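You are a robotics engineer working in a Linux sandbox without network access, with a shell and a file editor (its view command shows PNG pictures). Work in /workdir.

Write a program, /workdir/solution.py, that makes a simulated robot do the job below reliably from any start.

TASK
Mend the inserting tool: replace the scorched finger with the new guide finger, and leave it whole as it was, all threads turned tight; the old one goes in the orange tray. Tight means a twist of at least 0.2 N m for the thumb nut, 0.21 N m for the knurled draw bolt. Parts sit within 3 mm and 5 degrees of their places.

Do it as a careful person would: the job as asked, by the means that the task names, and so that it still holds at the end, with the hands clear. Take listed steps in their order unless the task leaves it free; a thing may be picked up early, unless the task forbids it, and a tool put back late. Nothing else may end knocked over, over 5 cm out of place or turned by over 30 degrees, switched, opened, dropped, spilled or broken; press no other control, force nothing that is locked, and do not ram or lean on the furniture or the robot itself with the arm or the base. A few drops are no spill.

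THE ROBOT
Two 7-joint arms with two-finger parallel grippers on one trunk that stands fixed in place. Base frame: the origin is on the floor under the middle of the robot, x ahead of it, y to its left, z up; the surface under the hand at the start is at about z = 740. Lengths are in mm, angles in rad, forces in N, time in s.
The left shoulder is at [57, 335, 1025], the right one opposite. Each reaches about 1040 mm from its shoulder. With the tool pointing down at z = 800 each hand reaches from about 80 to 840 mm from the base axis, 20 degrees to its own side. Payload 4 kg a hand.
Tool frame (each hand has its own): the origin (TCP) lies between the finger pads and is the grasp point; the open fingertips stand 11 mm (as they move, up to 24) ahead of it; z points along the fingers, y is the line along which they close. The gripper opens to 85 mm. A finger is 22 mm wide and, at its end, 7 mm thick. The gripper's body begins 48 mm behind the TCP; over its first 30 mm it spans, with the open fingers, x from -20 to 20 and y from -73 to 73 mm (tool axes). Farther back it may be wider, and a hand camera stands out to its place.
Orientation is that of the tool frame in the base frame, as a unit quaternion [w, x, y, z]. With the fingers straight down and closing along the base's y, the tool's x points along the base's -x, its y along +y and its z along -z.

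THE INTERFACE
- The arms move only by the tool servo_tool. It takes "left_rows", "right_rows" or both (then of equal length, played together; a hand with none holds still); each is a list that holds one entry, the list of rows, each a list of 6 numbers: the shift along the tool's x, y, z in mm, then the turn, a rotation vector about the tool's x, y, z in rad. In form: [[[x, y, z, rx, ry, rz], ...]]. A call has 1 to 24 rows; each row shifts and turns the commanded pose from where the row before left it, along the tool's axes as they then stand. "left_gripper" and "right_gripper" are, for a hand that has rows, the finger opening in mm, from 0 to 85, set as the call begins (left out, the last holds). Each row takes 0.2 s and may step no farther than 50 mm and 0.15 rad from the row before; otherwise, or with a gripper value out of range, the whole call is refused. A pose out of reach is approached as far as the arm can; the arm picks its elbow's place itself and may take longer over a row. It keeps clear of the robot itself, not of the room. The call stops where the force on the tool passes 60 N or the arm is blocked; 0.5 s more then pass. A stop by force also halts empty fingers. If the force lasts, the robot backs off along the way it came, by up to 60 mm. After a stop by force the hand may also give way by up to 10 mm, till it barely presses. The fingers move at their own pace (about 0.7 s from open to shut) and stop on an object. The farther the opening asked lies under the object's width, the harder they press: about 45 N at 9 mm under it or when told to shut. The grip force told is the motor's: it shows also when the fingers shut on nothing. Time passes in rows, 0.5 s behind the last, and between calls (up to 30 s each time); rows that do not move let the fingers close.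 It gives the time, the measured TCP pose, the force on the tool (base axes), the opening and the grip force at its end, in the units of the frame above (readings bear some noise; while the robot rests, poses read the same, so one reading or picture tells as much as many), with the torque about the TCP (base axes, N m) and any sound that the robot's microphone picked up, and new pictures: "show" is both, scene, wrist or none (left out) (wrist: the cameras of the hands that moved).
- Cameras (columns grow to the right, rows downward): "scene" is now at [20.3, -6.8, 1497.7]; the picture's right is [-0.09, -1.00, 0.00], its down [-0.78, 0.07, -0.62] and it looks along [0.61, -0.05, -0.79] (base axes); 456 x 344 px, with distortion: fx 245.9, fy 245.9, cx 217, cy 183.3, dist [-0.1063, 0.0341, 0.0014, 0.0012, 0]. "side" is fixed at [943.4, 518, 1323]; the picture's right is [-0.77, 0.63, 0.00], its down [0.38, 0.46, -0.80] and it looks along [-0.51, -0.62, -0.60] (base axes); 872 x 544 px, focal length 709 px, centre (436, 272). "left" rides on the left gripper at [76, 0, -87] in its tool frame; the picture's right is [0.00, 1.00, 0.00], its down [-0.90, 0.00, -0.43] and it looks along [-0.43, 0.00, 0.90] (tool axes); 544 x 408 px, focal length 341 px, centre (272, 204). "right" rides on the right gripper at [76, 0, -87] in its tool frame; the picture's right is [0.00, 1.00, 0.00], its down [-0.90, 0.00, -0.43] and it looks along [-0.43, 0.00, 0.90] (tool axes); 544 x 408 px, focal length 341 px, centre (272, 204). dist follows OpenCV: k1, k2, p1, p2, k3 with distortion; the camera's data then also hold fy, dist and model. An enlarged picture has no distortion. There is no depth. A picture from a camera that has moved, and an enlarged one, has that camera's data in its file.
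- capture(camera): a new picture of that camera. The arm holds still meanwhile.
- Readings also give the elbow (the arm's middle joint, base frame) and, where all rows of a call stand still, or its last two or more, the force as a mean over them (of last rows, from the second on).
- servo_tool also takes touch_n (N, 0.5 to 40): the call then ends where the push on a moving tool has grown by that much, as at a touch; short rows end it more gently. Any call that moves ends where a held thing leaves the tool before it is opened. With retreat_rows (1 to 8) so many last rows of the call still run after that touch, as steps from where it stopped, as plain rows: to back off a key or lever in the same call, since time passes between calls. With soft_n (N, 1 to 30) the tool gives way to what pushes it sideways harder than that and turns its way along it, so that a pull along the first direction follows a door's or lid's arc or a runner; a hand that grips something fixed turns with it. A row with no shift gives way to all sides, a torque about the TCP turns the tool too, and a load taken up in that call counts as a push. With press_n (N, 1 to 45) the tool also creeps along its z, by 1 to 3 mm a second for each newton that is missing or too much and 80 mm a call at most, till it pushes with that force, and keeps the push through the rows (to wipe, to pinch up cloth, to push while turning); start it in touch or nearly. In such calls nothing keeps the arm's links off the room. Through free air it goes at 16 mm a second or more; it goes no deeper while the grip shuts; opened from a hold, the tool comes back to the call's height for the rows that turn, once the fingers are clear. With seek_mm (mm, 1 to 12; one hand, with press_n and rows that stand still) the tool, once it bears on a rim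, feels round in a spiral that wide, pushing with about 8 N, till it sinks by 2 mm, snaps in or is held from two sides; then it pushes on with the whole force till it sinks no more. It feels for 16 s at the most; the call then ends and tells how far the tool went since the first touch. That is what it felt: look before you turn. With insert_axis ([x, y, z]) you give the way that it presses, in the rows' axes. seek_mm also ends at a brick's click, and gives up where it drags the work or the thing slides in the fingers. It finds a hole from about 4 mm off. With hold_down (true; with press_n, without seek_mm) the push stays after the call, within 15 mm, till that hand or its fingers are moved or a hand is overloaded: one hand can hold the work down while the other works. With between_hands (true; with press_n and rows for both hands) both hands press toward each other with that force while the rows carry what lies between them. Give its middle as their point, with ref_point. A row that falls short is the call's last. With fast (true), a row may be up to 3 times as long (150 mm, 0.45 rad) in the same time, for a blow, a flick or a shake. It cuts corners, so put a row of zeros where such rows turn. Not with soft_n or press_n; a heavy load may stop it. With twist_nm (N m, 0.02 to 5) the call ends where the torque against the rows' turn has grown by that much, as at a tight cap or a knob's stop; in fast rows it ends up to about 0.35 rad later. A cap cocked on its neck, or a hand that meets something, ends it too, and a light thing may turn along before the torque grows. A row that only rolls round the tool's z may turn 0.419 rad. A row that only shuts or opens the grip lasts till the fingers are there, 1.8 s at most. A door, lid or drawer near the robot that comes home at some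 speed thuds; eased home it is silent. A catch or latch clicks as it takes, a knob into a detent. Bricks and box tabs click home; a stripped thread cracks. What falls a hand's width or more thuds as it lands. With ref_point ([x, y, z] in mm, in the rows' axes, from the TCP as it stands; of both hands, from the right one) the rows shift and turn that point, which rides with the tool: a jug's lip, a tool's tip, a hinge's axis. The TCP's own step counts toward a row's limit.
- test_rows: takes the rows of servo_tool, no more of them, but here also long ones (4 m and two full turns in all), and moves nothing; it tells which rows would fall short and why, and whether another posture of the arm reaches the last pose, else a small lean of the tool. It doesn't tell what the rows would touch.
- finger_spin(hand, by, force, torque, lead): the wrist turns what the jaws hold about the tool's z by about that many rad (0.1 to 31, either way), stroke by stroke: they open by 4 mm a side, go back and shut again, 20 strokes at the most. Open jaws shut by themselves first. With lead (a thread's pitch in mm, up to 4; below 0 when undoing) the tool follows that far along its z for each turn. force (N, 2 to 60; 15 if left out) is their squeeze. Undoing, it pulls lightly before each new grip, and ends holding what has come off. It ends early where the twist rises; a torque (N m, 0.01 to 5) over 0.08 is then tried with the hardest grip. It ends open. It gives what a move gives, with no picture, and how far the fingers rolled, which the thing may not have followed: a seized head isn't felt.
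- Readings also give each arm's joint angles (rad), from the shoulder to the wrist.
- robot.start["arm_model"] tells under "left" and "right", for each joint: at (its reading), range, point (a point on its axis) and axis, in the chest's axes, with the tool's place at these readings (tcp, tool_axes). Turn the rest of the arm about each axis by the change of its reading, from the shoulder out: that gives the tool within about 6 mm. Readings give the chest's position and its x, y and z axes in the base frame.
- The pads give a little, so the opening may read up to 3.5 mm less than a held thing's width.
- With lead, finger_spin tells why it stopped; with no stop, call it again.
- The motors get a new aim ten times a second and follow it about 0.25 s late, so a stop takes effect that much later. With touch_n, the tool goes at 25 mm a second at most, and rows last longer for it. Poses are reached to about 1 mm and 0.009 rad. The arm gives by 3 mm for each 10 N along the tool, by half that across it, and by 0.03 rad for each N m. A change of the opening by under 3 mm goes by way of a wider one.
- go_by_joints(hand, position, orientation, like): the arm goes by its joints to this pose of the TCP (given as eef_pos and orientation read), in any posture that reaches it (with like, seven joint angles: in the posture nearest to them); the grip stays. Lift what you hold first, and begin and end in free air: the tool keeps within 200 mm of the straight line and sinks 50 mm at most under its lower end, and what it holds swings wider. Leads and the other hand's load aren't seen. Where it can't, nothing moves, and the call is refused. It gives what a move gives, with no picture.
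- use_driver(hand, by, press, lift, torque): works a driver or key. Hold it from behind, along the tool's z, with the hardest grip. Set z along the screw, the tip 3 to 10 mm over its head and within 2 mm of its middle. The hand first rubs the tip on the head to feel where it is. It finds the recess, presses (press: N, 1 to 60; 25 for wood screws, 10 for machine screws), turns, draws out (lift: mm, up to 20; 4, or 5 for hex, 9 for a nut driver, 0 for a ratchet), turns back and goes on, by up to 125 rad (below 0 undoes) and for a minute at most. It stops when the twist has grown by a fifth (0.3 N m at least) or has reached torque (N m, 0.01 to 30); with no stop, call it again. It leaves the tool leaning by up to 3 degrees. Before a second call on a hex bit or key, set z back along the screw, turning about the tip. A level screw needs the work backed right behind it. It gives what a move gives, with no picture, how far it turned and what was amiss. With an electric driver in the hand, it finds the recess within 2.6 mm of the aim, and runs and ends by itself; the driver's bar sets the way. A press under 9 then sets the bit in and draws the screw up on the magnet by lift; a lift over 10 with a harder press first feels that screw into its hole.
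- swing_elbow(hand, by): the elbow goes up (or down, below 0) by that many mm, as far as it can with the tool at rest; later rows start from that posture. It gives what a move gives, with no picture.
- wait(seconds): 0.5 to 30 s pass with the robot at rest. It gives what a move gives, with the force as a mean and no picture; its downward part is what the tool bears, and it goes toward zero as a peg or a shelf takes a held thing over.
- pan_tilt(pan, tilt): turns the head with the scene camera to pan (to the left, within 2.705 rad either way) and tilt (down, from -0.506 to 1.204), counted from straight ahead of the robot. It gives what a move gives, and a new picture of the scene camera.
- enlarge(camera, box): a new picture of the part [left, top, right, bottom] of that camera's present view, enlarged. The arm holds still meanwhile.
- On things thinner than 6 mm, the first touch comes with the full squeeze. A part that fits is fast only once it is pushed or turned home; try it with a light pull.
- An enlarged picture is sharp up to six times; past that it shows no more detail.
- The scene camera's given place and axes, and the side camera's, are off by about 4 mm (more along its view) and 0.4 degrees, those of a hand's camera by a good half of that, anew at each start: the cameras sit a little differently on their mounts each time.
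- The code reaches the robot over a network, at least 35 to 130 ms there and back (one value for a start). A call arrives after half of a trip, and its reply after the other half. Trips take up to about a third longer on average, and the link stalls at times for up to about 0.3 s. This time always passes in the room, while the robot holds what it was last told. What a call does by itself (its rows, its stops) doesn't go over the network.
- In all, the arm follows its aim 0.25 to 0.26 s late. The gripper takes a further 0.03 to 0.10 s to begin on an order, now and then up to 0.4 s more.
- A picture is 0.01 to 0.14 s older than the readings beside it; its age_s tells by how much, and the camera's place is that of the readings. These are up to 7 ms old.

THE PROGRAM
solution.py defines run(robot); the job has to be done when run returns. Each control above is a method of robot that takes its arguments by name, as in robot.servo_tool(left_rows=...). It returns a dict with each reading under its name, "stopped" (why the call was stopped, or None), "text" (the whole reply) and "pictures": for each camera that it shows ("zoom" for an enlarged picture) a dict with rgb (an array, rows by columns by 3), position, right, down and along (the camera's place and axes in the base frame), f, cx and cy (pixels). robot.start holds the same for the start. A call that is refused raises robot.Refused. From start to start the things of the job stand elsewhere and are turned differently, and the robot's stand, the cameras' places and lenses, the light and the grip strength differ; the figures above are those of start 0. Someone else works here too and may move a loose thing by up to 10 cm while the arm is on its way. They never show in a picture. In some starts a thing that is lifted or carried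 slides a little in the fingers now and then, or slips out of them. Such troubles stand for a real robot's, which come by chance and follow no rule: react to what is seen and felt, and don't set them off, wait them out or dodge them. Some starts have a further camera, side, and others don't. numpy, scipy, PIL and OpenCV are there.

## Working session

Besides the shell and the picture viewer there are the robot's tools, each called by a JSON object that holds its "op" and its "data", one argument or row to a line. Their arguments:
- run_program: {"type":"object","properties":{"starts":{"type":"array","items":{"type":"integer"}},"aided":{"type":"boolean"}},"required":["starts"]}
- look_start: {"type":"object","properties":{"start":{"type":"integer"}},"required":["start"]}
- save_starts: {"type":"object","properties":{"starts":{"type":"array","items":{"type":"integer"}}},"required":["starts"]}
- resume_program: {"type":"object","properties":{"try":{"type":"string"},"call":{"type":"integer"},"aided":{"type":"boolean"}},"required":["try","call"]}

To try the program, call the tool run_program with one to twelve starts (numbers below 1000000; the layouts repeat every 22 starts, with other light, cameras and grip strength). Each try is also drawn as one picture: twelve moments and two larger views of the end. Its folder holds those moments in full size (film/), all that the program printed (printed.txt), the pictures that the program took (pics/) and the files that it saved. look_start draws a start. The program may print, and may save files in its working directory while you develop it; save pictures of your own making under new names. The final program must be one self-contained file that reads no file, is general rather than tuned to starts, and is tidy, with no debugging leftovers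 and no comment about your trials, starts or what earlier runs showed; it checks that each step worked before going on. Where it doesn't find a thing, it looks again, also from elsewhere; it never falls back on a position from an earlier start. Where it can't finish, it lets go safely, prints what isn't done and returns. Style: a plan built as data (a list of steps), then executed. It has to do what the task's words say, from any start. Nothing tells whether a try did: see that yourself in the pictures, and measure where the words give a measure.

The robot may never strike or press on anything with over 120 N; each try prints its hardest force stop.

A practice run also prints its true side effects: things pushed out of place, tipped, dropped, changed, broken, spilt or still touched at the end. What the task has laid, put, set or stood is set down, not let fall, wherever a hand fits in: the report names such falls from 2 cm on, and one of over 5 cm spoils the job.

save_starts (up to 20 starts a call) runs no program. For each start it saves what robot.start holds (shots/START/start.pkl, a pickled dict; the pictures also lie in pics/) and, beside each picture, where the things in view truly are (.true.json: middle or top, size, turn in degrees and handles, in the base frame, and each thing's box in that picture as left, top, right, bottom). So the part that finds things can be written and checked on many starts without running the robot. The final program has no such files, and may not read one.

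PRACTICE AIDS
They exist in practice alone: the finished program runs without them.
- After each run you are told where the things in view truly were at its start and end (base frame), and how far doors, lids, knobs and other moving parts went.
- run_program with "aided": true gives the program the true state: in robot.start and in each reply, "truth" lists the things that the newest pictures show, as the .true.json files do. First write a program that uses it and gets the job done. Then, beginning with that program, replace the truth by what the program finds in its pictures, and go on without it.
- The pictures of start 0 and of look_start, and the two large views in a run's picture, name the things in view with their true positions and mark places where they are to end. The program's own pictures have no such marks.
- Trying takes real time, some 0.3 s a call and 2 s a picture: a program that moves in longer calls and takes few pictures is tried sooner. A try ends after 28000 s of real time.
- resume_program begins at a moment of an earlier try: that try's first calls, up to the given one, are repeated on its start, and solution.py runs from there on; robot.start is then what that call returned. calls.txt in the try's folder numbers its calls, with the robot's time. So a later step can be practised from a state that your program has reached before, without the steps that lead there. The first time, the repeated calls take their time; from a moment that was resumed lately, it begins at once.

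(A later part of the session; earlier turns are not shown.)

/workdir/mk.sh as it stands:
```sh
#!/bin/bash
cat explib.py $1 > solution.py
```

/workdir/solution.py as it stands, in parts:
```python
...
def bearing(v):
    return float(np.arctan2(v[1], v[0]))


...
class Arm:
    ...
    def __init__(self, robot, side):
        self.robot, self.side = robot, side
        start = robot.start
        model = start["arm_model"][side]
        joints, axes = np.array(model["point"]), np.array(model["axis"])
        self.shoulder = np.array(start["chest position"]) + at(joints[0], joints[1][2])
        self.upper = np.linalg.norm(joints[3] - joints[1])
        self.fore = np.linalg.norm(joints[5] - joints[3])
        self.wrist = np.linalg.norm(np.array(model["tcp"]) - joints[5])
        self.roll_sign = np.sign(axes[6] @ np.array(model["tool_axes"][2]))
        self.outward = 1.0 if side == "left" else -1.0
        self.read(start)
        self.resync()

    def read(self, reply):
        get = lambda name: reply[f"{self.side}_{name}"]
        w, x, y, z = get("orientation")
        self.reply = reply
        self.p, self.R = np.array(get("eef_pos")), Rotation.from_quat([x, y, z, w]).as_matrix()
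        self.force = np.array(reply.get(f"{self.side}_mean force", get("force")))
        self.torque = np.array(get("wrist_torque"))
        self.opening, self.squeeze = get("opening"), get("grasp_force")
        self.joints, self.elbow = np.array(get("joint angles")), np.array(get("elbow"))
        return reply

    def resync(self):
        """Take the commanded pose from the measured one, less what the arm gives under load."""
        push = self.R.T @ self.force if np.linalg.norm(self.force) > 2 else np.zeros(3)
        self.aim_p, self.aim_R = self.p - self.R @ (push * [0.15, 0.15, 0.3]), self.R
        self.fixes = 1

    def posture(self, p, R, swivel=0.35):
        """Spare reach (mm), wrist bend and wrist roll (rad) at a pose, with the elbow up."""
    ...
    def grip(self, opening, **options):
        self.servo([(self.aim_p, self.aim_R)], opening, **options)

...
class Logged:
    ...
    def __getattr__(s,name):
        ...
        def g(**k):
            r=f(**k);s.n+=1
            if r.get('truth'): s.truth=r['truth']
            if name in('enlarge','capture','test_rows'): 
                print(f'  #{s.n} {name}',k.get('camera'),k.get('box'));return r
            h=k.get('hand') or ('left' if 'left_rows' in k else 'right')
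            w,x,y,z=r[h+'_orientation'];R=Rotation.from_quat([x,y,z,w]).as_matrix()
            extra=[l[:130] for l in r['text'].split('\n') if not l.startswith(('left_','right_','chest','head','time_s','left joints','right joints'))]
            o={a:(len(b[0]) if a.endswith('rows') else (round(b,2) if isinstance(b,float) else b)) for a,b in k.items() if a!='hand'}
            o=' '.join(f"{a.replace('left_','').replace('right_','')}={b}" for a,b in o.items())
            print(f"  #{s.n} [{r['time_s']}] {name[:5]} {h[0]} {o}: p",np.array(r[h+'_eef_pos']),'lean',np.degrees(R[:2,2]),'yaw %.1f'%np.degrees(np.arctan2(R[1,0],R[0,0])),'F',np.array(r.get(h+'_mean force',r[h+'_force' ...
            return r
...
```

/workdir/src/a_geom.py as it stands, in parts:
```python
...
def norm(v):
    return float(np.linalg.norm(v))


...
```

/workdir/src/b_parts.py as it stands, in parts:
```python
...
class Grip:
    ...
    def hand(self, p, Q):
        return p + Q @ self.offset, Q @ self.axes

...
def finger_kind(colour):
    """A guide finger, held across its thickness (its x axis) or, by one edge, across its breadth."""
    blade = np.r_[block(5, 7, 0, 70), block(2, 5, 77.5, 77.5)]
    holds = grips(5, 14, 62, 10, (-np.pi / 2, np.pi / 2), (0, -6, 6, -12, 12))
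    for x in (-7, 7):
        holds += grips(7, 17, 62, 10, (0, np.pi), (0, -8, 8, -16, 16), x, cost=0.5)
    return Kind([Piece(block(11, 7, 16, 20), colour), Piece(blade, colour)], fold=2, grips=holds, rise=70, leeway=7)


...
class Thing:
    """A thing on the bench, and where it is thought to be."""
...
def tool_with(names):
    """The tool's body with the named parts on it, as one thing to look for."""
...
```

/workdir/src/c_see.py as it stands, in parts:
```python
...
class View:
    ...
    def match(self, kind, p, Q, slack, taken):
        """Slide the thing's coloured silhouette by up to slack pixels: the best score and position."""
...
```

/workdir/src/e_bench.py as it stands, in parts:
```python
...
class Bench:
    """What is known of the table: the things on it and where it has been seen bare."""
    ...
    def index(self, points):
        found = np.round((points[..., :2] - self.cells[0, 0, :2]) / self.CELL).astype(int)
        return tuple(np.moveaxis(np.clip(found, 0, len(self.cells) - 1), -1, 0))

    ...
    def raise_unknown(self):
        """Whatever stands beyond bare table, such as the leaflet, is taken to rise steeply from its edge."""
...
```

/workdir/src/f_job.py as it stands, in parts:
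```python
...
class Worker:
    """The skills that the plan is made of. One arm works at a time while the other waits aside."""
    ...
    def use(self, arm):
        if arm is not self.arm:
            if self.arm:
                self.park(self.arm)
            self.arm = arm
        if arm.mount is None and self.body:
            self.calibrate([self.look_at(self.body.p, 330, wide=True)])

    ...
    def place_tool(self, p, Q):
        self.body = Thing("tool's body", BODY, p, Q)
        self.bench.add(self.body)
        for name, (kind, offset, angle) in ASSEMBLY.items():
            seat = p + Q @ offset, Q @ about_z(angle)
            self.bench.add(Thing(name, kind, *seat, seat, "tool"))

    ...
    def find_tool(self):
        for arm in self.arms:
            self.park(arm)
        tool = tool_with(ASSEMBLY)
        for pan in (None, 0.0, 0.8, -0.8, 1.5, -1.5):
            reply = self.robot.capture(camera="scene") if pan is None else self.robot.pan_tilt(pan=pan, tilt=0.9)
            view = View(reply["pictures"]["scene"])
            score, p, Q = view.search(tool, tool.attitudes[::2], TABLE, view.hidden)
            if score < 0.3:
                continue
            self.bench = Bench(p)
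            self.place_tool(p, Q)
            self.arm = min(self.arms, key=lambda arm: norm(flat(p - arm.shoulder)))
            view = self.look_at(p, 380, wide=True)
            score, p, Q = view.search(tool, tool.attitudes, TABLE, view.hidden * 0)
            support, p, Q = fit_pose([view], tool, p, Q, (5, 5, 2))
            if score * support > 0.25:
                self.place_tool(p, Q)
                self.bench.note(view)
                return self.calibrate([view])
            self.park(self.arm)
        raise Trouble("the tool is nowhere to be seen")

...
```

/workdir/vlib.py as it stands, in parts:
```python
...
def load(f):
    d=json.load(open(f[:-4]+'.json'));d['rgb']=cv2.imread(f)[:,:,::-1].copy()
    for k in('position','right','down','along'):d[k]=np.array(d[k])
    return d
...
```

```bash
    def unscrew(self, name):
        thing, turned = self.bench.things[name], 0.0
        self.use(min(self.arms, key=lambda arm: norm(flat(thing.p - arm.shoulder)) + 60 * (arm is not self.arm)))
        while turned < 75:
            turned -= self.stroke(thing, -1)
            if turned > 2 * self.STROKE and self.comes_away():
                self.turns[name] = turned
                thing.p = thing.seat[0] + UP * thing.kind.thread
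                return self.end_turning(thing)
        raise Trouble(f"the {name} does not come off its thread")

    def set_aside(self, name):
        thing = self.bench.things[name]

        def attempt():
            if thing.place == "table":
                return True
            move = self.choose(thing, self.table_goals(thing), [self.arm])
            spot = at(move.p + move.Q @ thing.kind.middle, TABLE)
            if not self.bench.is_clear(self.look_at(spot, 260), spot, self.footprint(thing) + 22):
                self.locate(self.bench.things["tray"])
                return False
            self.take(thing, move.grip)
            self.set_down(move.p, move.Q)
            return True

        self.persist(thing, attempt)

    def find_scorched(self):
        """Tell the scorched finger from the sound ones by its colour."""
        fingers = [self.bench.things[name] for name in SLOTS]
        rust, area = np.zeros(len(fingers)), np.ones(len(fingers))
        for i, roll in enumerate((0, 1.8, -1.8, 0.9, -0.9)):
            view = self.look_at(self.body.p + 60 * UP, 200, roll=roll)
            labels = np.zeros_like(view.hidden)
            for k in sorted(range(len(fingers)), key=lambda k: -norm(fingers[k].middle - view.origin)):
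                blade = Piece(block(4, 6, 35, 70)).moved(fingers[k].p, fingers[k].Q)
                labels[view.mask([blade]) > view.hidden] = k + 1
            rust += [view.likeness("rust")[labels == k + 1].sum() for k in range(len(fingers))]
            area += [(labels == k + 1).sum() for k in range(len(fingers))]
            second, first = np.sort(rust / area)[-2:]
            if i and first > 0.25 and first > 2 * second:
                old = fingers[int(np.argmax(rust / area))]
                self.bench.things["scorched finger"] = self.bench.things.pop(old.name)
                self.bench.things["new finger"].seat = old.seat
                old.name, old.kind = "scorched finger", SCORCHED
                return
        raise Trouble("no finger looks scorched")

    def discard(self, name):
        thing, tray = self.bench.things[name], self.bench.things["tray"]

        def attempt():
            self.use(self.choose(thing, self.tray_goals(thing), self.arms).arm)
            self.locate(tray)
            move = self.pick(thing, self.tray_goals)
            self.set_down(move.p, move.Q, "tray")
            return True

        self.persist(thing, attempt)

    def fit(self, name):
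        thing = self.bench.things[name]

        def attempt():
            move = self.pick(thing, self.seat_goals)
            if self.insert(move.p, move.Q):
                return True
            print(f"the {name} does not go in; gripping it anew")
            move = self.put_by(thing)
            return False

        self.persist(thing, attempt)

    def put_by(self, thing):
        """Set the held part down on the table, with the grip that it has."""
        raise Trouble("put by")

    def screw_on(self, name):
        thing = self.bench.things[name]
        for _ in range(3):
            if self.run_down(thing):
                thing.p = thing.seat[0]
                return self.end_turning(thing)
            print(f"the thread of the {name} does not take; setting it on anew")
            self.end_turning(thing)
            self.set_aside(name)
            self.fit(name)
        raise Trouble(f"the thread of the {name} does not take")

    def withdraw(self):
        if self.arm:
            self.park(self.arm)


E
cat > src/g_plan.py <<'E'
# ---------------------------------------------------------------- the plan

PLAN = [
    ("find_tool",), ("survey",),
    ("unscrew", "draw bolt"), ("set_aside", "draw bolt"),
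    ("set_aside", "guide cap"),
    ("set_aside", "stripper"),
    ("unscrew", "first nut"), ("set_aside", "first nut"),
    ("unscrew", "second nut"), ("set_aside", "second nut"),
    ("set_aside", "clamp ring"),
    ("find_scorched",), ("discard", "scorched finger"),
    ("fit", "new finger"),
    ("fit", "clamp ring"),
    ("fit", "second nut"), ("screw_on", "second nut"),
    ("fit", "first nut"), ("screw_on", "first nut"),
    ("fit", "stripper"),
    ("fit", "guide cap"),
    ("fit", "draw bolt"), ("screw_on", "draw bolt"),
    ("withdraw",),
]


def run(robot):
    worker = Worker(robot)
    for index, (skill, *names) in enumerate(PLAN):
        try:
            getattr(worker, skill)(*names)
        except (Trouble, robot.Refused) as trouble:
            print(f"Stopped: {trouble}.")
            print("Not done: " + "; ".join(" ".join(step).replace("_", " ") for step in PLAN[index:]) + ".")
            return
    print("The tool is mended.")
E
grep -n "SLOTS\|ASSEMBLY" src/f_job.py
```

```text
98:        shape = tool_with([name for name in ASSEMBLY if self.bench.things[name].place == "tool"]).shape
128:        for name, (kind, offset, angle) in ASSEMBLY.items():
429:        tool = tool_with(ASSEMBLY)
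497:        fingers = [self.bench.things[name] for name in SLOTS]
```

```bash
cd /workdir && python3 - <<'E'
s=open('src/f_job.py').read()
s=s.replace('''        shape = tool_with([name for name in ASSEMBLY if self.bench.things[name].place == "tool"]).shape
''','''        shape = tool_with([name for name, thing in self.bench.things.items()
                           if name in ASSEMBLY and thing.place == "tool"]).shape
''')
open('src/f_job.py','w').write(s)
E
cat > src/dev.py <<'E'


import time, pickle, json, traceback, sys, builtins
np.set_printoptions(precision=1,suppress=True,linewidth=200)
MODEL=pickle.loads(MODELBYTES)
STATE=STATEBYTES
STOP=STOPSTEP
LOG=open('log.txt','w',buffering=1)
def log(*a): builtins.print(*a,file=LOG)
def print(*a): builtins.print(*a,flush=True);log('!!',*a)
class Logged:
    def __init__(s,robot):
        s._r=robot;s.start=dict(robot.start);s.Refused=robot.Refused;s.n=0;s.truth=s.start.get('truth');s.t=0;s.aided='truth' in s.start
        s.start.setdefault('arm_model',MODEL)
    def __getattr__(s,name):
        f=getattr(s._r,name)
        def g(**k):
            try:r=f(**k)
            except s.Refused as e:
                log('  REFUSED',name,e,k);raise
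            s.n+=1;s.t=r.get('time_s',s.t)
            if r.get('truth'): s.truth=r['truth']
            if name in('enlarge','capture','test_rows','pan_tilt'):
                log(f'  #{s.n} {name}',k.get('camera'),k.get('box'));return r
            h=k.get('hand') or ('left' if 'left_rows' in k else 'right')
            w,x,y,z=r[h+'_orientation'];R=Rotation.from_quat([x,y,z,w]).as_matrix()
            extra=[l[:110] for l in r['text'].split('\n') if l and not l.startswith(('left_','right_','chest','head','time_s','left joints','right joints'))]
            o={a:(len(b[0]) if a.endswith('rows') else (round(b,2) if isinstance(b,float) else b)) for a,b in k.items() if a!='hand'}
            o=' '.join(f"{a.replace('left_','').replace('right_','')[:5]}={b}" for a,b in o.items())
            log(f"  #{s.n} [{r['time_s']}] {h[0]} {o}:",np.array(r[h+'_eef_pos']),'lean',np.degrees(R[:2,2]),'y%.0f'%np.degrees(np.arctan2(R[1,0],R[0,0])),'F',np.array(r.get(h+'_mean force',r[h+'_force'])),'T',r[h+'_wrist_torque'][2],'op',r[h+'_opening'],round(r[h+'_grasp_force']),'j7 %.1f'%r[h+'_joint angles'][6],'el',np.round(r[h+'_elbow']).astype(int),*extra)
            return r
        return g
def true_of(lg,thing):
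    key={'first nut':'nut','second nut':'nut','new finger':'guide finger','tray':'tray','holder':'zzz'}.get(thing.name,thing.name)
    c=[t for t in lg.truth or [] if 'centre' in t and key in t['name']]
    if not c:return ''
    t=min(c,key=lambda t:norm(np.array(t['centre'])-thing.middle))
    return f"TRUE-belief {np.array(t['centre'])-thing.middle} at {t['centre']} yaw {t['yaw']} (belief {np.degrees(bearing(thing.Q[:,0])):.0f}) tilt {t['tilt']}"
def dump(w):
    return dict(arms=[(a.mount,a.table,a.shift) for a in w.arms],arm=w.arms.index(w.arm) if w.arm else None,turns=w.turns,
      bench=w.bench and (w.bench.cells[60,60],np.packbits(w.bench.bare),[(t.name,[k for k,v in globals().items() if v is t.kind][0],t.p,t.Q,t.seat,t.place) for t in w.bench.things.values()]))
def restore(w,d):
    for a,(m,t,s) in zip(w.arms,d['arms']):a.mount,a.table,a.shift=m,t,s;a.p=a.p+s;a.resync()
    w.arm=None if d['arm'] is None else w.arms[d['arm']];w.turns=d['turns']
    c,bare,things=d['bench'];w.bench=Bench(c);w.bench.bare=np.unpackbits(bare)[:121*121].reshape(121,121)>0
    for n,k,p,Q,seat,place in things:w.bench.add(Thing(n,globals()[k],p,Q,seat,place))
    w.body=w.bench.things["tool's body"];w.bench.raise_unknown()
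def instrument(w,lg):
    def wrap(name,before=None,after=None):
        f=getattr(w,name)
        def g(*a,**k):
            if before:before(*a,**k)
            t=time.time();r=f(*a,**k)
            if after:after(r,time.time()-t,*a,**k)
            return r
        setattr(w,name,g)
    def refresh(*a):
        if lg.aided:
            try:lg.capture(camera='side')
            except lg.Refused:pass
    def chose(m,dt,thing,goals,arms):
        hp,R=m.grip.hand(m.p,m.Q);sp,S=m.grip.hand(thing.p,thing.Q)
        log(f'> choose {thing.name} cost {m.cost:.1f} {m.arm.side} gripyaw {np.degrees(m.grip.yaw):.0f} tilt {np.degrees(np.arccos(-m.grip.axes[2,2])):.0f} off {m.grip.offset} to {m.p} yaw {np.degrees(bearing(m.Q[:,0])):.0f} tilt {np.degrees(np.arccos(min(1,m.Q[2,2]))):.0f} posture',np.array(m.arm.posture(sp,S)),np.array(m.arm.posture(hp,R)),f'{dt:.1f}s')
    wrap('choose',after=chose)
    wrap('take',before=lambda th,g:(refresh(),log('> take',th.name,th.place,true_of(lg,th))),after=lambda r,dt,th,g:log('> taken',th.name,true_of(lg,th)))
    wrap('lower',before=lambda *a:log('> lower',true_of(lg,w.arm.held)),after=lambda r,dt,*a:log(f'> height {r:.1f}'))
    def lg_go(r,dt,place):log('> released',last[0].name,true_of(lg,last[0]))
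    last=[None]
    wrap('let_go',before=lambda place:last.__setitem__(0,w.arm.held),after=lg_go)
    wrap('locate',after=lambda r,dt,th:log('> located',th.name,th.p,true_of(lg,th)))
    wrap('calibrate',after=lambda r,dt,v:log('> calibrated',w.arm.side,w.body.p,np.degrees(bearing(w.body.Q[:,0])).round(2),w.arm.mount[:3],np.degrees(w.arm.mount[3:]),w.arm.shift))
    wrap('recover',before=lambda th:(refresh(),log('> recover',th.name,th.place,true_of(lg,th))))
    global fit_pose
    fp=fit_pose
    def fit_pose(views,kind,p,Q,*a,**k):
        r=fp(views,kind,p,Q,*a,**k);log('> fit',[k for k,v in globals().items() if v is kind][:1],f'score {views[0].match(kind,r[1],r[2],2,views[0].hidden*0)[0]:.2f} support {r[0]:.2f}',r[1],'moved',r[1]-p);return r
def run(robot):
    lg=Logged(robot);w=Worker(lg);first=0
    if STATE:
        first,lg.n,d=pickle.loads(STATE);restore(w,d)
    instrument(w,lg);states={};times=[]
    for index,(skill,*names) in list(enumerate(PLAN))[first:STOP]:
        log(f'=== {index} {skill} {names} call {lg.n} t={lg.t}');t0=lg.t
        states[index]=(index,lg.n,dump(w));pickle.dump(states,open('states.pkl','wb'))
        try:getattr(w,skill)(*names)
        except Exception as e:
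            log(traceback.format_exc());print(f'FAILED step {index} {skill} {names} call {lg.n}: {type(e).__name__} {e}');break
    else:
        states[index+1]=(index+1,lg.n,dump(w));pickle.dump(states,open('states.pkl','wb'));print('done',lg.t,lg.n,{k:round(v) for k,v in w.turns.items()})
E
cat > mk.py <<'E'
"""mk.py [final] [resume=RUN:STEP] [stop=STEP] [extra.py]"""
import sys,pickle,glob
o=dict(a.split('=') for a in sys.argv[1:] if '=' in a)
s=''.join(open(f).read() for f in sorted(glob.glob('/workdir/src/[a-z]_*.py')))
if 'final' not in sys.argv:
    d=open('/workdir/src/dev.py').read();st=None
    if 'resume' in o:
        r,k=o['resume'].split(':');x=pickle.load(open(f'/workdir/runs/{r}/states.pkl','rb'))[int(k)];st=pickle.dumps(x);print('resume try',f'runs/{r}','call',x[1])
    s+=d.replace('MODELBYTES',repr(pickle.dumps(pickle.load(open('/workdir/shots/0/start.pkl','rb'))['arm_model']))).replace('STATEBYTES',repr(st)).replace('STOPSTEP',o.get('stop','None'))
    s+=''.join(open(a).read() for a in sys.argv[1:] if a.endswith('.py'))
open('/workdir/solution.py','w').write(s);compile(s,'solution.py','exec')
E
python3 mk.py stop=6 && python3 -c "
import runpy;runpy.run_path('solution.py')" && rm -f log.txt
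```

```text
(no output)
```

{"op": "run_program", "data": {
  "starts": [0,4,13,21],
  "aided": true
}}

```text
start 0: the program ran to its end; ended at 203 s after 109 calls; force stops 0; side effects: none; picture: runs/028_start0/film.png
truly, at the start (base frame, mm): guide finger middle [605.0, 80.0, 797.0], turned -90.0 degrees; guide finger middle [622.0, 90.0, 797.0], turned -30.0 degrees; guide finger middle [622.0, 110.0, 797.0], turned 30.0 degrees; guide finger middle [605.0, 120.0, 797.0], turned 90.0 degrees; guide finger middle [665.0, -110.0, 783.0], turned -90.0 degrees; guide finger middle [588.0, 90.0, 797.0], turned -150.0 degrees; clamp ring middle [605.0, 100.0, 784.0], turned -90.0 degrees; bronze stripper middle [605.0, 100.0, 814.0], turned -90.0 degrees; guide cap middle [605.0, 100.0, 839.0], turned -90.0 degrees; thumb nut middle [605.0, 162.0, 798.0], turned -90.0 degrees; thumb nut middle [605.0, 38.0, 799.0], turned -90.0 degrees; knurled draw bolt middle [605.0, 100.0, 818.0], turned -90.0 degrees; scorched finger middle [588.0, 110.0, 797.0], turned 150.0 degrees; orange tray top [564.0, -111.0, 744.0], turned -5.0 degrees; orange tray middle [564.0, -111.0, 755.0], turned -5.0 degrees; inserting tool leaflet middle [814.0, 70.0, 873.0], turned -83.0 degrees
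truly, at the end (base frame, mm): guide finger middle [605.0, 80.0, 797.0], turned -90.0 degrees; guide finger middle [623.0, 90.0, 797.0], turned -30.0 degrees; guide finger middle [623.0, 110.0, 797.0], turned 30.0 degrees; guide finger middle [605.0, 121.0, 797.0], turned 90.0 degrees; guide finger middle [665.0, -110.0, 783.0], turned -90.0 degrees; guide finger middle [587.0, 90.0, 797.0], turned -150.0 degrees; clamp ring middle [605.0, 100.0, 784.0], turned -90.0 degrees; bronze stripper middle [504.0, 233.0, 776.0], turned -89.0 degrees; guide cap middle [464.0, 13.0, 750.0], turned -90.0 degrees; thumb nut middle [605.0, 162.0, 798.0], turned -90.0 degrees; thumb nut middle [605.0, 38.0, 799.0], turned -90.0 degrees; knurled draw bolt middle [582.0, 314.0, 749.0], turned -167.0 degrees; scorched finger middle [587.0, 110.0, 797.0], turned 150.0 degrees; orange tray top [564.0, -111.0, 744.0], turned -5.0 degrees; inserting tool leaflet middle [814.0, 70.0, 873.0], turned -83.0 degrees; orange tray middle [564.0, -111.0, 755.0], turned -5.0 degrees
done 202.9 109 {'draw bolt': 28}

start 4: the program ran to its end; ended at 211 s after 109 calls; force stops 0; side effects: none; picture: runs/028_start4/film.png
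truly, at the start (base frame, mm): guide finger middle [696.0, 53.0, 797.0], turned -135.0 degrees; guide finger middle [716.0, 48.0, 797.0], turned -75.0 degrees; guide finger middle [730.0, 62.0, 797.0], turned -15.0 degrees; guide finger middle [605.0, -124.0, 783.0], turned -135.0 degrees; guide finger middle [691.0, 72.0, 797.0], turned 165.0 degrees; clamp ring middle [711.0, 67.0, 784.0], turned -135.0 degrees; bronze stripper middle [711.0, 67.0, 814.0], turned -135.0 degrees; guide cap middle [711.0, 67.0, 839.0], turned -135.0 degrees; thumb nut middle [754.0, 111.0, 798.0], turned -135.0 degrees; thumb nut middle [667.0, 23.0, 799.0], turned -135.0 degrees; knurled draw bolt middle [711.0, 67.0, 818.0], turned -135.0 degrees; scorched finger middle [705.0, 86.0, 797.0], turned 105.0 degrees; orange tray top [435.0, -110.0, 744.0], turned -135.0 degrees; orange tray middle [435.0, -110.0, 755.0], turned -135.0 degrees
truly, at the end (base frame, mm): guide finger middle [696.0, 53.0, 797.0], turned -135.0 degrees; guide finger middle [716.0, 48.0, 797.0], turned -75.0 degrees; guide finger middle [730.0, 62.0, 797.0], turned -15.0 degrees; guide finger middle [725.0, 82.0, 797.0], turned 45.0 degrees; guide finger middle [605.0, -124.0, 783.0], turned -135.0 degrees; guide finger middle [691.0, 72.0, 797.0], turned 165.0 degrees; clamp ring middle [711.0, 67.0, 784.0], turned -135.0 degrees; bronze stripper middle [565.0, -17.0, 776.0], turned -135.0 degrees; guide cap middle [684.0, 243.0, 750.0], turned -135.0 degrees; thumb nut middle [754.0, 111.0, 798.0], turned -135.0 degrees; thumb nut middle [667.0, 23.0, 799.0], turned -135.0 degrees; knurled draw bolt middle [523.0, 62.0, 749.0], turned 121.0 degrees; scorched finger middle [705.0, 87.0, 797.0],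 turned 105.0 degrees; orange tray top [435.0, -110.0, 744.0], turned -135.0 degrees; orange tray middle [435.0, -110.0, 755.0], turned -135.0 degrees; inserting tool leaflet middle [939.0, 36.0, 873.0], turned -130.0 degrees
done 210.7 109 {'draw bolt': 28}

start 13: the program ran to its end; ended at 191 s after 110 calls; force stops 0; side effects: none; picture: runs/028_start13/film.png
truly, at the start (base frame, mm): guide finger middle [505.0, 580.0, 797.0], turned -90.0 degrees; guide finger middle [505.0, 620.0, 797.0], turned 90.0 degrees; guide finger middle [565.0, 390.0, 783.0], turned -90.0 degrees; guide finger middle [488.0, 590.0, 797.0], turned -150.0 degrees; clamp ring middle [505.0, 600.0, 784.0], turned -90.0 degrees; bronze stripper middle [505.0, 600.0, 814.0], turned -90.0 degrees; guide cap middle [505.0, 600.0, 839.0], turned -90.0 degrees; thumb nut middle [505.0, 662.0, 798.0], turned -90.0 degrees; thumb nut middle [505.0, 538.0, 799.0], turned -90.0 degrees; knurled draw bolt middle [505.0, 600.0, 818.0], turned -90.0 degrees; scorched finger middle [488.0, 610.0, 797.0], turned 150.0 degrees; orange tray top [463.0, 387.0, 744.0], turned -52.0 degrees; orange tray middle [463.0, 387.0, 755.0], turned -52.0 degrees; inserting tool leaflet middle [757.0, 518.0, 873.0], turned -91.0 degrees
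truly, at the end (base frame, mm): guide finger middle [505.0, 580.0, 797.0], turned -90.0 degrees; guide finger middle [523.0, 590.0, 797.0], turned -30.0 degrees; guide finger middle [523.0, 610.0, 797.0], turned 30.0 degrees; guide finger middle [505.0, 620.0, 797.0], turned 90.0 degrees; guide finger middle [565.0, 390.0, 783.0], turned -90.0 degrees; guide finger middle [487.0, 590.0, 797.0], turned -150.0 degrees; clamp ring middle [505.0, 600.0, 784.0], turned -90.0 degrees; bronze stripper middle [599.0, 725.0, 776.0], turned -90.0 degrees; guide cap middle [380.0, 726.0, 750.0], turned -90.0 degrees; thumb nut middle [505.0, 662.0, 798.0], turned -90.0 degrees; thumb nut middle [505.0, 538.0, 799.0], turned -90.0 degrees; knurled draw bolt middle [520.0, 807.0, 749.0], turned -117.0 degrees; scorched finger middle [487.0, 610.0, 797.0], turned 150.0 degrees; orange tray top [463.0, 387.0, 744.0], turned -52.0 degrees; inserting tool leaflet middle [757.0, 518.0, 873.0], turned -91.0 degrees; orange tray middle [463.0, 387.0, 755.0], turned -52.0 degrees
done 190.8 110 {'draw bolt': 28}

start 21: the program ran to its end; ended at 199 s after 110 calls; force stops 0; side effects: none; picture: runs/028_start21/film.png
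truly, at the start (base frame, mm): guide finger middle [630.0, -405.0, 797.0], turned 180.0 degrees; guide finger middle [640.0, -422.0, 797.0], turned -120.0 degrees; guide finger middle [660.0, -422.0, 797.0], turned -60.0 degrees; guide finger middle [670.0, -405.0, 797.0], turned 0.0 degrees; guide finger middle [440.0, -465.0, 783.0], turned 180.0 degrees; guide finger middle [640.0, -388.0, 797.0], turned 120.0 degrees; clamp ring middle [650.0, -405.0, 784.0], turned 180.0 degrees; bronze stripper middle [650.0, -405.0, 814.0], turned -180.0 degrees; guide cap middle [650.0, -405.0, 839.0], turned 180.0 degrees; thumb nut middle [712.0, -405.0, 798.0], turned 180.0 degrees; thumb nut middle [588.0, -405.0, 799.0], turned -180.0 degrees; knurled draw bolt middle [650.0, -405.0, 818.0], turned 180.0 degrees; scorched finger middle [660.0, -388.0, 797.0], turned 60.0 degrees; orange tray top [460.0, -356.0, 744.0], turned -17.0 degrees; orange tray middle [460.0, -356.0, 755.0], turned -17.0 degrees; inserting tool leaflet middle [710.0, -649.0, 873.0], turned -175.0 degrees
truly, at the end (base frame, mm): guide finger middle [630.0, -405.0, 797.0], turned -180.0 degrees; guide finger middle [640.0, -423.0, 797.0], turned -120.0 degrees; guide finger middle [670.0, -405.0, 797.0], turned 0.0 degrees; guide finger middle [440.0, -465.0, 783.0], turned 180.0 degrees; guide finger middle [640.0, -388.0, 797.0], turned 120.0 degrees; clamp ring middle [650.0, -405.0, 784.0], turned -180.0 degrees; bronze stripper middle [530.0, -501.0, 776.0], turned 180.0 degrees; guide cap middle [651.0, -242.0, 750.0], turned -180.0 degrees; thumb nut middle [712.0, -405.0, 798.0], turned -180.0 degrees; thumb nut middle [588.0, -405.0, 799.0], turned 180.0 degrees; knurled draw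 bolt middle [768.0, -261.0, 749.0], turned 28.0 degrees; scorched finger middle [660.0, -387.0, 797.0], turned 60.0 degrees; orange tray top [460.0, -356.0, 744.0], turned -17.0 degrees; orange tray middle [460.0, -356.0, 755.0], turned -17.0 degrees; inserting tool leaflet middle [710.0, -649.0, 873.0], turned -175.0 degrees
done 199.3 110 {'draw bolt': 28}
```

```bash
cd /workdir; ls; wc -l src/*; cat src/a_geom.py src/b_parts.py
```

```text
e1.py
e10.py
e11.py
e12.py
e13.py
e14.py
e15.py
e16.py
e2.py
e3.py
e4.py
e5.py
e6.py
e7.py
e8.py
e9.py
explib.py
g1.py
g2.py
g3.py
g4.py
g5.py
g6.py
last.sh
mk.py
mk.sh
mont.py
pics
runs
shots
solution.py
src
src_old
start0
summ.py
summ2.py
v
vlib.py
  106 src/a_geom.py
  196 src/b_parts.py
  229 src/c_see.py
  151 src/d_arm.py
   89 src/dev.py
   76 src/e_bench.py
  562 src/f_job.py
   32 src/g_plan.py
 1441 total
"""Mends the inserting tool: takes it apart, swaps the scorched finger and builds it up again.

Lengths are in mm and angles in rad. A pose is a position p with a rotation matrix: R for a
hand, Q for a thing. The plan is the list of steps at the end of the file.
"""
import itertools
from dataclasses import dataclass, field
from functools import cached_property

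import cv2
import numpy as np
from scipy import ndimage
from scipy.spatial import ConvexHull
from scipy.spatial.transform import Rotation

TABLE = 740.0
UP = np.array([0.0, 0.0, 1.0])
LEVEL = np.eye(3)


class Trouble(Exception):
    """A step did not do what it was meant to."""


class Slipped(Trouble):
    """The hand has lost the part, or has not got hold of it."""


# ---------------------------------------------------------------- geometry

def norm(v):
    return float(np.linalg.norm(v))


def unit(v):
    return np.asarray(v, float) / norm(v)


def turn(v):
    return Rotation.from_rotvec(v).as_matrix()


def turn_of(R):
    return Rotation.from_matrix(R).as_rotvec()


def about_z(angle):
    c, s = np.cos(angle), np.sin(angle)
    return np.array([[c, -s, 0], [s, c, 0], [0, 0, 1.0]])


def heading(angle):
    return about_z(angle)[:, 0]


def bearing(v):
    return float(np.arctan2(v[1], v[0]))


def around(count, span=2 * np.pi):
    return np.arange(count) * span / count


def flat(v):
    return np.array([v[0], v[1], 0.0])


def at(p, z):
    return np.array([p[0], p[1], z], float)


def swing(a, b):
    """The smallest rotation that takes direction a to direction b, as a rotation vector."""
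    n = np.cross(a, b)
    return unit(n) * np.arctan2(norm(n), a @ b) if norm(n) > 1e-9 else np.zeros(3)


def hand_axes(yaw, tilt=0.0):
    """Fingers down with the camera side towards yaw; a positive tilt leans the wrist that way."""
    return about_z(yaw) @ np.diag([1.0, -1.0, -1.0]) @ turn([0.0, -tilt, 0.0])


def pad_reach(opening):
    """How far the fingertips stand ahead of the TCP."""
    return np.sqrt(57.15 ** 2 - (opening / 2 - 5.5) ** 2) - 32.6


def hand_boxes(opening):
    """The hand as rounded boxes in its own axes: centre, half sizes, radius. Fingers first."""
    tip, y = pad_reach(opening), opening / 2
    finger = np.array([[0, y + 3.5, tip - 19, 11, 3.5, 19, 0], [0, y + 8, tip - 28, 7, 3, 9, 4],
                       [0, y + 15, tip - 51, 8, 0, 0, 14], [0, y / 2 + 34, -58, 8, 0, 4, 16]])
    body = [[0, 0, -72, 8, 28, 12, 14], [0, 0, -215, 0, 0, 105, 52], [-45, 0, -100, 0, 0, 0, 26],
            [85, 0, -95, 0, 0, 0, 27], [62, 0, -145, 0, 20, 0, 33]]
    return np.r_[finger, finger * [1, -1, 1, 1, 1, 1, 1], body]


def clearance(boxes, p, R, points):
    """The least distance of boxes at a pose from the table and the points; below 0 they cut."""
    lowest = p[2] + boxes[:, :3] @ R[2] - boxes[:, 3:6] @ np.abs(R[2]) - boxes[:, 6]
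    local = (points[points[:, 2] > lowest.min() - 20] - p) @ R
    beyond = np.abs(local[:, None] - boxes[:, :3]) - boxes[:, 3:6]
    gaps = np.linalg.norm(np.maximum(beyond, 0), axis=2) + np.minimum(beyond.max(2), 0) - boxes[:, 6]
    return min(lowest.min() - TABLE, gaps.min(initial=20))


# ---------------------------------------------------------------- the things of the job

COLOURS = {  # hue (degrees), saturation and value, each from and to
    "red": (-40, 12, 0.4, 1.1, 0.15, 2), "amber": (22, 55, 0.33, 1.1, 0.25, 2),
    "brass": (5, 60, 0.33, 1.1, 0.22, 2), "bronze": (3, 40, 0.3, 1.1, 0.1, 2),
    "orange": (6, 29, 0.5, 1.1, 0.25, 2), "cream": (18, 75, 0.1, 0.48, 0.33, 2),
    "rust": (-12, 24, 0.4, 1.1, 0.06, 0.55), "black": (-99, 299, -1, 0.5, -1, 0.52),
    "steel": (-99, 299, -1, 0.3, 0.12, 2)}


@dataclass(eq=False)
class Piece:
    """A convex piece of a thing; the outline of a traced piece shows in pictures."""
    points: np.ndarray
    colour: str = None
    traced: bool = True
    solid: bool = True

    def moved(self, p, Q):
        return Piece(self.points @ Q.T + p, self.colour, self.traced, self.solid)

    @cached_property
    def filling(self):
        """Points all over the piece, for clearance tests."""
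        hull, low, high = ConvexHull(self.points), self.points.min(0), self.points.max(0)
        counts = np.ceil((high - low) / max(4, (hull.volume / 100) ** (1 / 3))).astype(int) + 1
        grid = np.array(list(itertools.product(*map(np.linspace, low, high, counts))))
        return np.r_[self.points, grid[(grid @ hull.equations[:, :3].T + hull.equations[:, 3]).max(1) < 0.1]]


def disc(r, z, x=0.0, y=0.0):
    return np.array([r * heading(a) + [x, y, z] for a in around(48 if r > 20 else 20)])


def drum(r, z0, z1, x=0.0, y=0.0, bevel=0.0):
    return np.r_[disc(r, z0, x, y), disc(r, z1 - bevel, x, y), disc(r - bevel, z1, x, y)]


def block(dx, dy, z0, z1, x=0.0, y=0.0, corner=0.0):
    rim = [(np.array([dx / 2 - corner, dy / 2 - corner, 0]) + corner * heading(a)) * [sx, sy, 0]
           for sx in (-1, 1) for sy in (-1, 1) for a in np.linspace(0, np.pi / 2, 5 if corner else 1)]
    return np.array([v + [x, y, z] for v in rim for z in (z0, z1)])


def hole(r, z, x=0.0):
    return Piece(disc(r, z, x), solid=False)


@dataclass(eq=False)
class Grip:
    """The hand's pose in the axes of the part that it holds."""
    offset: np.ndarray
    axes: np.ndarray
    yaw: float
    width: float
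    opening: float
    cost: float = 0.0

    def hand(self, p, Q):
        return p + Q @ self.offset, Q @ self.axes

    def part(self, p, R):
        Q = R @ self.axes.T
        return p - Q @ self.offset, Q


def grips(width, opening, height, past, yaws, tilts, x=0.0, cost=0.0):
    """Grips whose fingertips reach so far past a point of the part; tilts are in degrees."""
    found = []
    for yaw, tilt in itertools.product(yaws, np.radians(tilts)):
        axes = hand_axes(yaw, tilt)
        offset = np.array([x, 0, height]) - axes[:, 2] * (pad_reach(width) - past)
        found.append(Grip(offset, axes, yaw, width, opening, cost + 2 * abs(tilt)))
    return found


def lying_down(tilt, count):
    return [about_z(a) @ turn([0, tilt, 0]) for a in around(count)]


@dataclass(eq=False)
class Kind:
    """What is known of a sort of thing. Its origin is the middle of its underside."""
    shape: list
    fold: int = 0           # how many times it looks alike in a full turn; 0 if it is round
    grips: list = ()
    rise: float = 0.0       # the lift that frees it from its seat
    leeway: float = 0.0     # stopping no higher than this over its seat, it has gone in
    thread: float = 0.0     # how much higher it stands when it is unscrewed
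    lying: float = None     # the tilt at which it lies on its side, if it is not to be stood up

    @cached_property
    def points(self):
        return np.concatenate([piece.points for piece in self.shape])

    @cached_property
    def middle(self):
        return (self.points.min(0) + self.points.max(0)) / 2

    @cached_property
    def boxes(self):
        spans = [(piece.points.min(0), piece.points.max(0)) for piece in self.shape if piece.solid]
        return np.array([[*(low + high) / 2, *(high - low) / 2, 0] for low, high in spans])

    @cached_property
    def attitudes(self):
        """The ways in which it is left standing or lying on the table."""
        if self.lying:
            return lying_down(self.lying, 24)
        return [about_z(a) for a in around(12 if self.fold else 1, np.pi)]

    def resting(self, spot, Q):
        """The position at which the thing, turned by Q, rests with its middle over the spot."""
        return at(spot - Q @ self.middle, spot[2] - (self.points @ Q[2]).min())


STUDS = (-62.0, 62.0)
BODY = Kind(fold=2, shape=[
    Piece(drum(85, 0, 13.6, bevel=1), "amber"), Piece(drum(38, 13.6, 34), traced=False),
    *(Piece(drum(5.5, 13.6, 17.2, *70 * heading(a + np.pi / 6)[:2])) for a in around(6)),
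    *(Piece(drum(r, 13.6, z, x), traced=False) for x in STUDS for r, z in ((8, 38), (3, 57.5)))])
HOLDER = Kind(fold=2, shape=[
    *(Piece(block(21, 21.4, 0, 3.5, x), "steel") for x in (-26.7, 26.7)),
    *(Piece(drum(4.2, 3.5, 7, x), "steel") for x in (-27.8, 27.8)),
    Piece(block(32.6, 27, 0, 4.2), "cream"), Piece(block(23.2, 20.2, 4.2, 21), "cream", traced=False),
    Piece(block(5, 7, 21, 81), traced=False, solid=False)])
TRAY = Kind(fold=2, shape=[
    Piece(np.r_[block(126, 106, 0, 0, corner=10), block(131, 111, 28, 30, corner=11)], "orange", solid=False),
    Piece(block(124, 104, 0, 4), "orange", traced=False),
    *(Piece(block(4, 100, 0, 29, x=x), "orange", traced=False) for x in (-63, 63)),
    *(Piece(block(120, 4, 0, 29, y=y), "orange", traced=False) for y in (-53, 53))])
SLIGHT = (0, -5, 5, -11, 11)
BOLT = Kind(
    [Piece(drum(3, 0, 80), "steel"), Piece(drum(11, 80, 84), "red"), Piece(drum(13.5, 84, 97, bevel=0.7), "red")],
    grips=grips(27, 42, 90, 6, around(24), (-55, 55)), rise=88, leeway=8, thread=4.4, lying=np.radians(83))
CAP = Kind(
    [Piece(drum(27.9, 0, 21.5, bevel=2.2), "cream"), hole(8.2, 21.5)],
    grips=grips(56, 72, 11, 7, around(24), SLIGHT), rise=34, leeway=3.5)
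STRIPPER = Kind(
    [Piece(drum(16.6, 0, 10), "bronze"), Piece(drum(7.8, 10, 71), "bronze"), hole(4.4, 71)],
    grips=grips(16, 26, 65.5, 6, around(24), SLIGHT), rise=68, leeway=8)
NUT = Kind(
    [Piece(drum(7, 0, 4), "brass", traced=False), Piece(drum(12.2, 4, 17), "brass"), hole(2.9, 17)],
    grips=grips(25, 33, 11, 5, around(24), SLIGHT), rise=14, leeway=5, thread=6)
RING = Kind(
    [Piece(block(144, 20, 0, 12, corner=10), "black"), Piece(drum(29.5, 0, 12), "black"),
     hole(23, 12), *(hole(3.5, 12, x) for x in STUDS)],
    fold=2, grips=grips(59, 74, 6, 3, (0, np.pi), (0, -5, 5)), rise=68, leeway=4.5)


def finger_kind(colour):
    """A guide finger, held across its thickness (its x axis) or, by one edge, across its breadth."""
    blade = np.r_[block(5, 7, 0, 70), block(2, 5, 77.5, 77.5)]
    holds = grips(5, 14, 62, 10, (-np.pi / 2, np.pi / 2), (0, -6, 6, -12, 12))
    for x in (-7, 7):
        holds += grips(7, 17, 62, 10, (0, np.pi), (0, -8, 8, -16, 16), x, cost=0.5)
    return Kind([Piece(block(11, 7, 16, 20), colour), Piece(blade, colour)], fold=2, grips=holds, rise=70, leeway=7)


FINGER, SCORCHED = finger_kind("steel"), finger_kind("rust")
SLOTS = [f"finger {k}" for k in range(6)]
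ASSEMBLY = {  # name: kind, seat in the axes of the tool's body, turn there
    **{name: (FINGER, at(20 * heading(a), 18.5), a) for name, a in zip(SLOTS, around(6))},
    "clamp ring": (RING, UP * 38, 0), "stripper": (STRIPPER, UP * 38, 0),
    "first nut": (NUT, [STUDS[0], 0, 50], 0), "second nut": (NUT, [STUDS[1], 0, 50], 0),
    "guide cap": (CAP, UP * 88.5, 0), "draw bolt": (BOLT, UP * 30, 0)}


@dataclass(eq=False)
class Thing:
    """A thing on the bench, and where it is thought to be."""
    name: str
    kind: Kind
    p: np.ndarray
    Q: np.ndarray
    seat: tuple = None
    place: str = "table"    # or "tool", "holder", "tray", "hand"

    @property
    def middle(self):
        return self.p + self.Q @ self.kind.middle

    def pieces(self):
        return [piece.moved(self.p, self.Q) for piece in self.kind.shape]


def tool_with(names):
    """The tool's body with the named parts on it, as one thing to look for."""
    parts = [piece.moved(np.array(p), about_z(a))
             for kind, p, a in map(ASSEMBLY.get, names) for piece in kind.shape]
    for piece in parts:
        piece.traced &= piece.points[:, 2].max() > 60 and piece.colour not in ("steel", "bronze")
        piece.colour = piece.colour if piece.colour in ("red", "cream", "black") else None
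    return Kind(BODY.shape + parts, fold=2)
```

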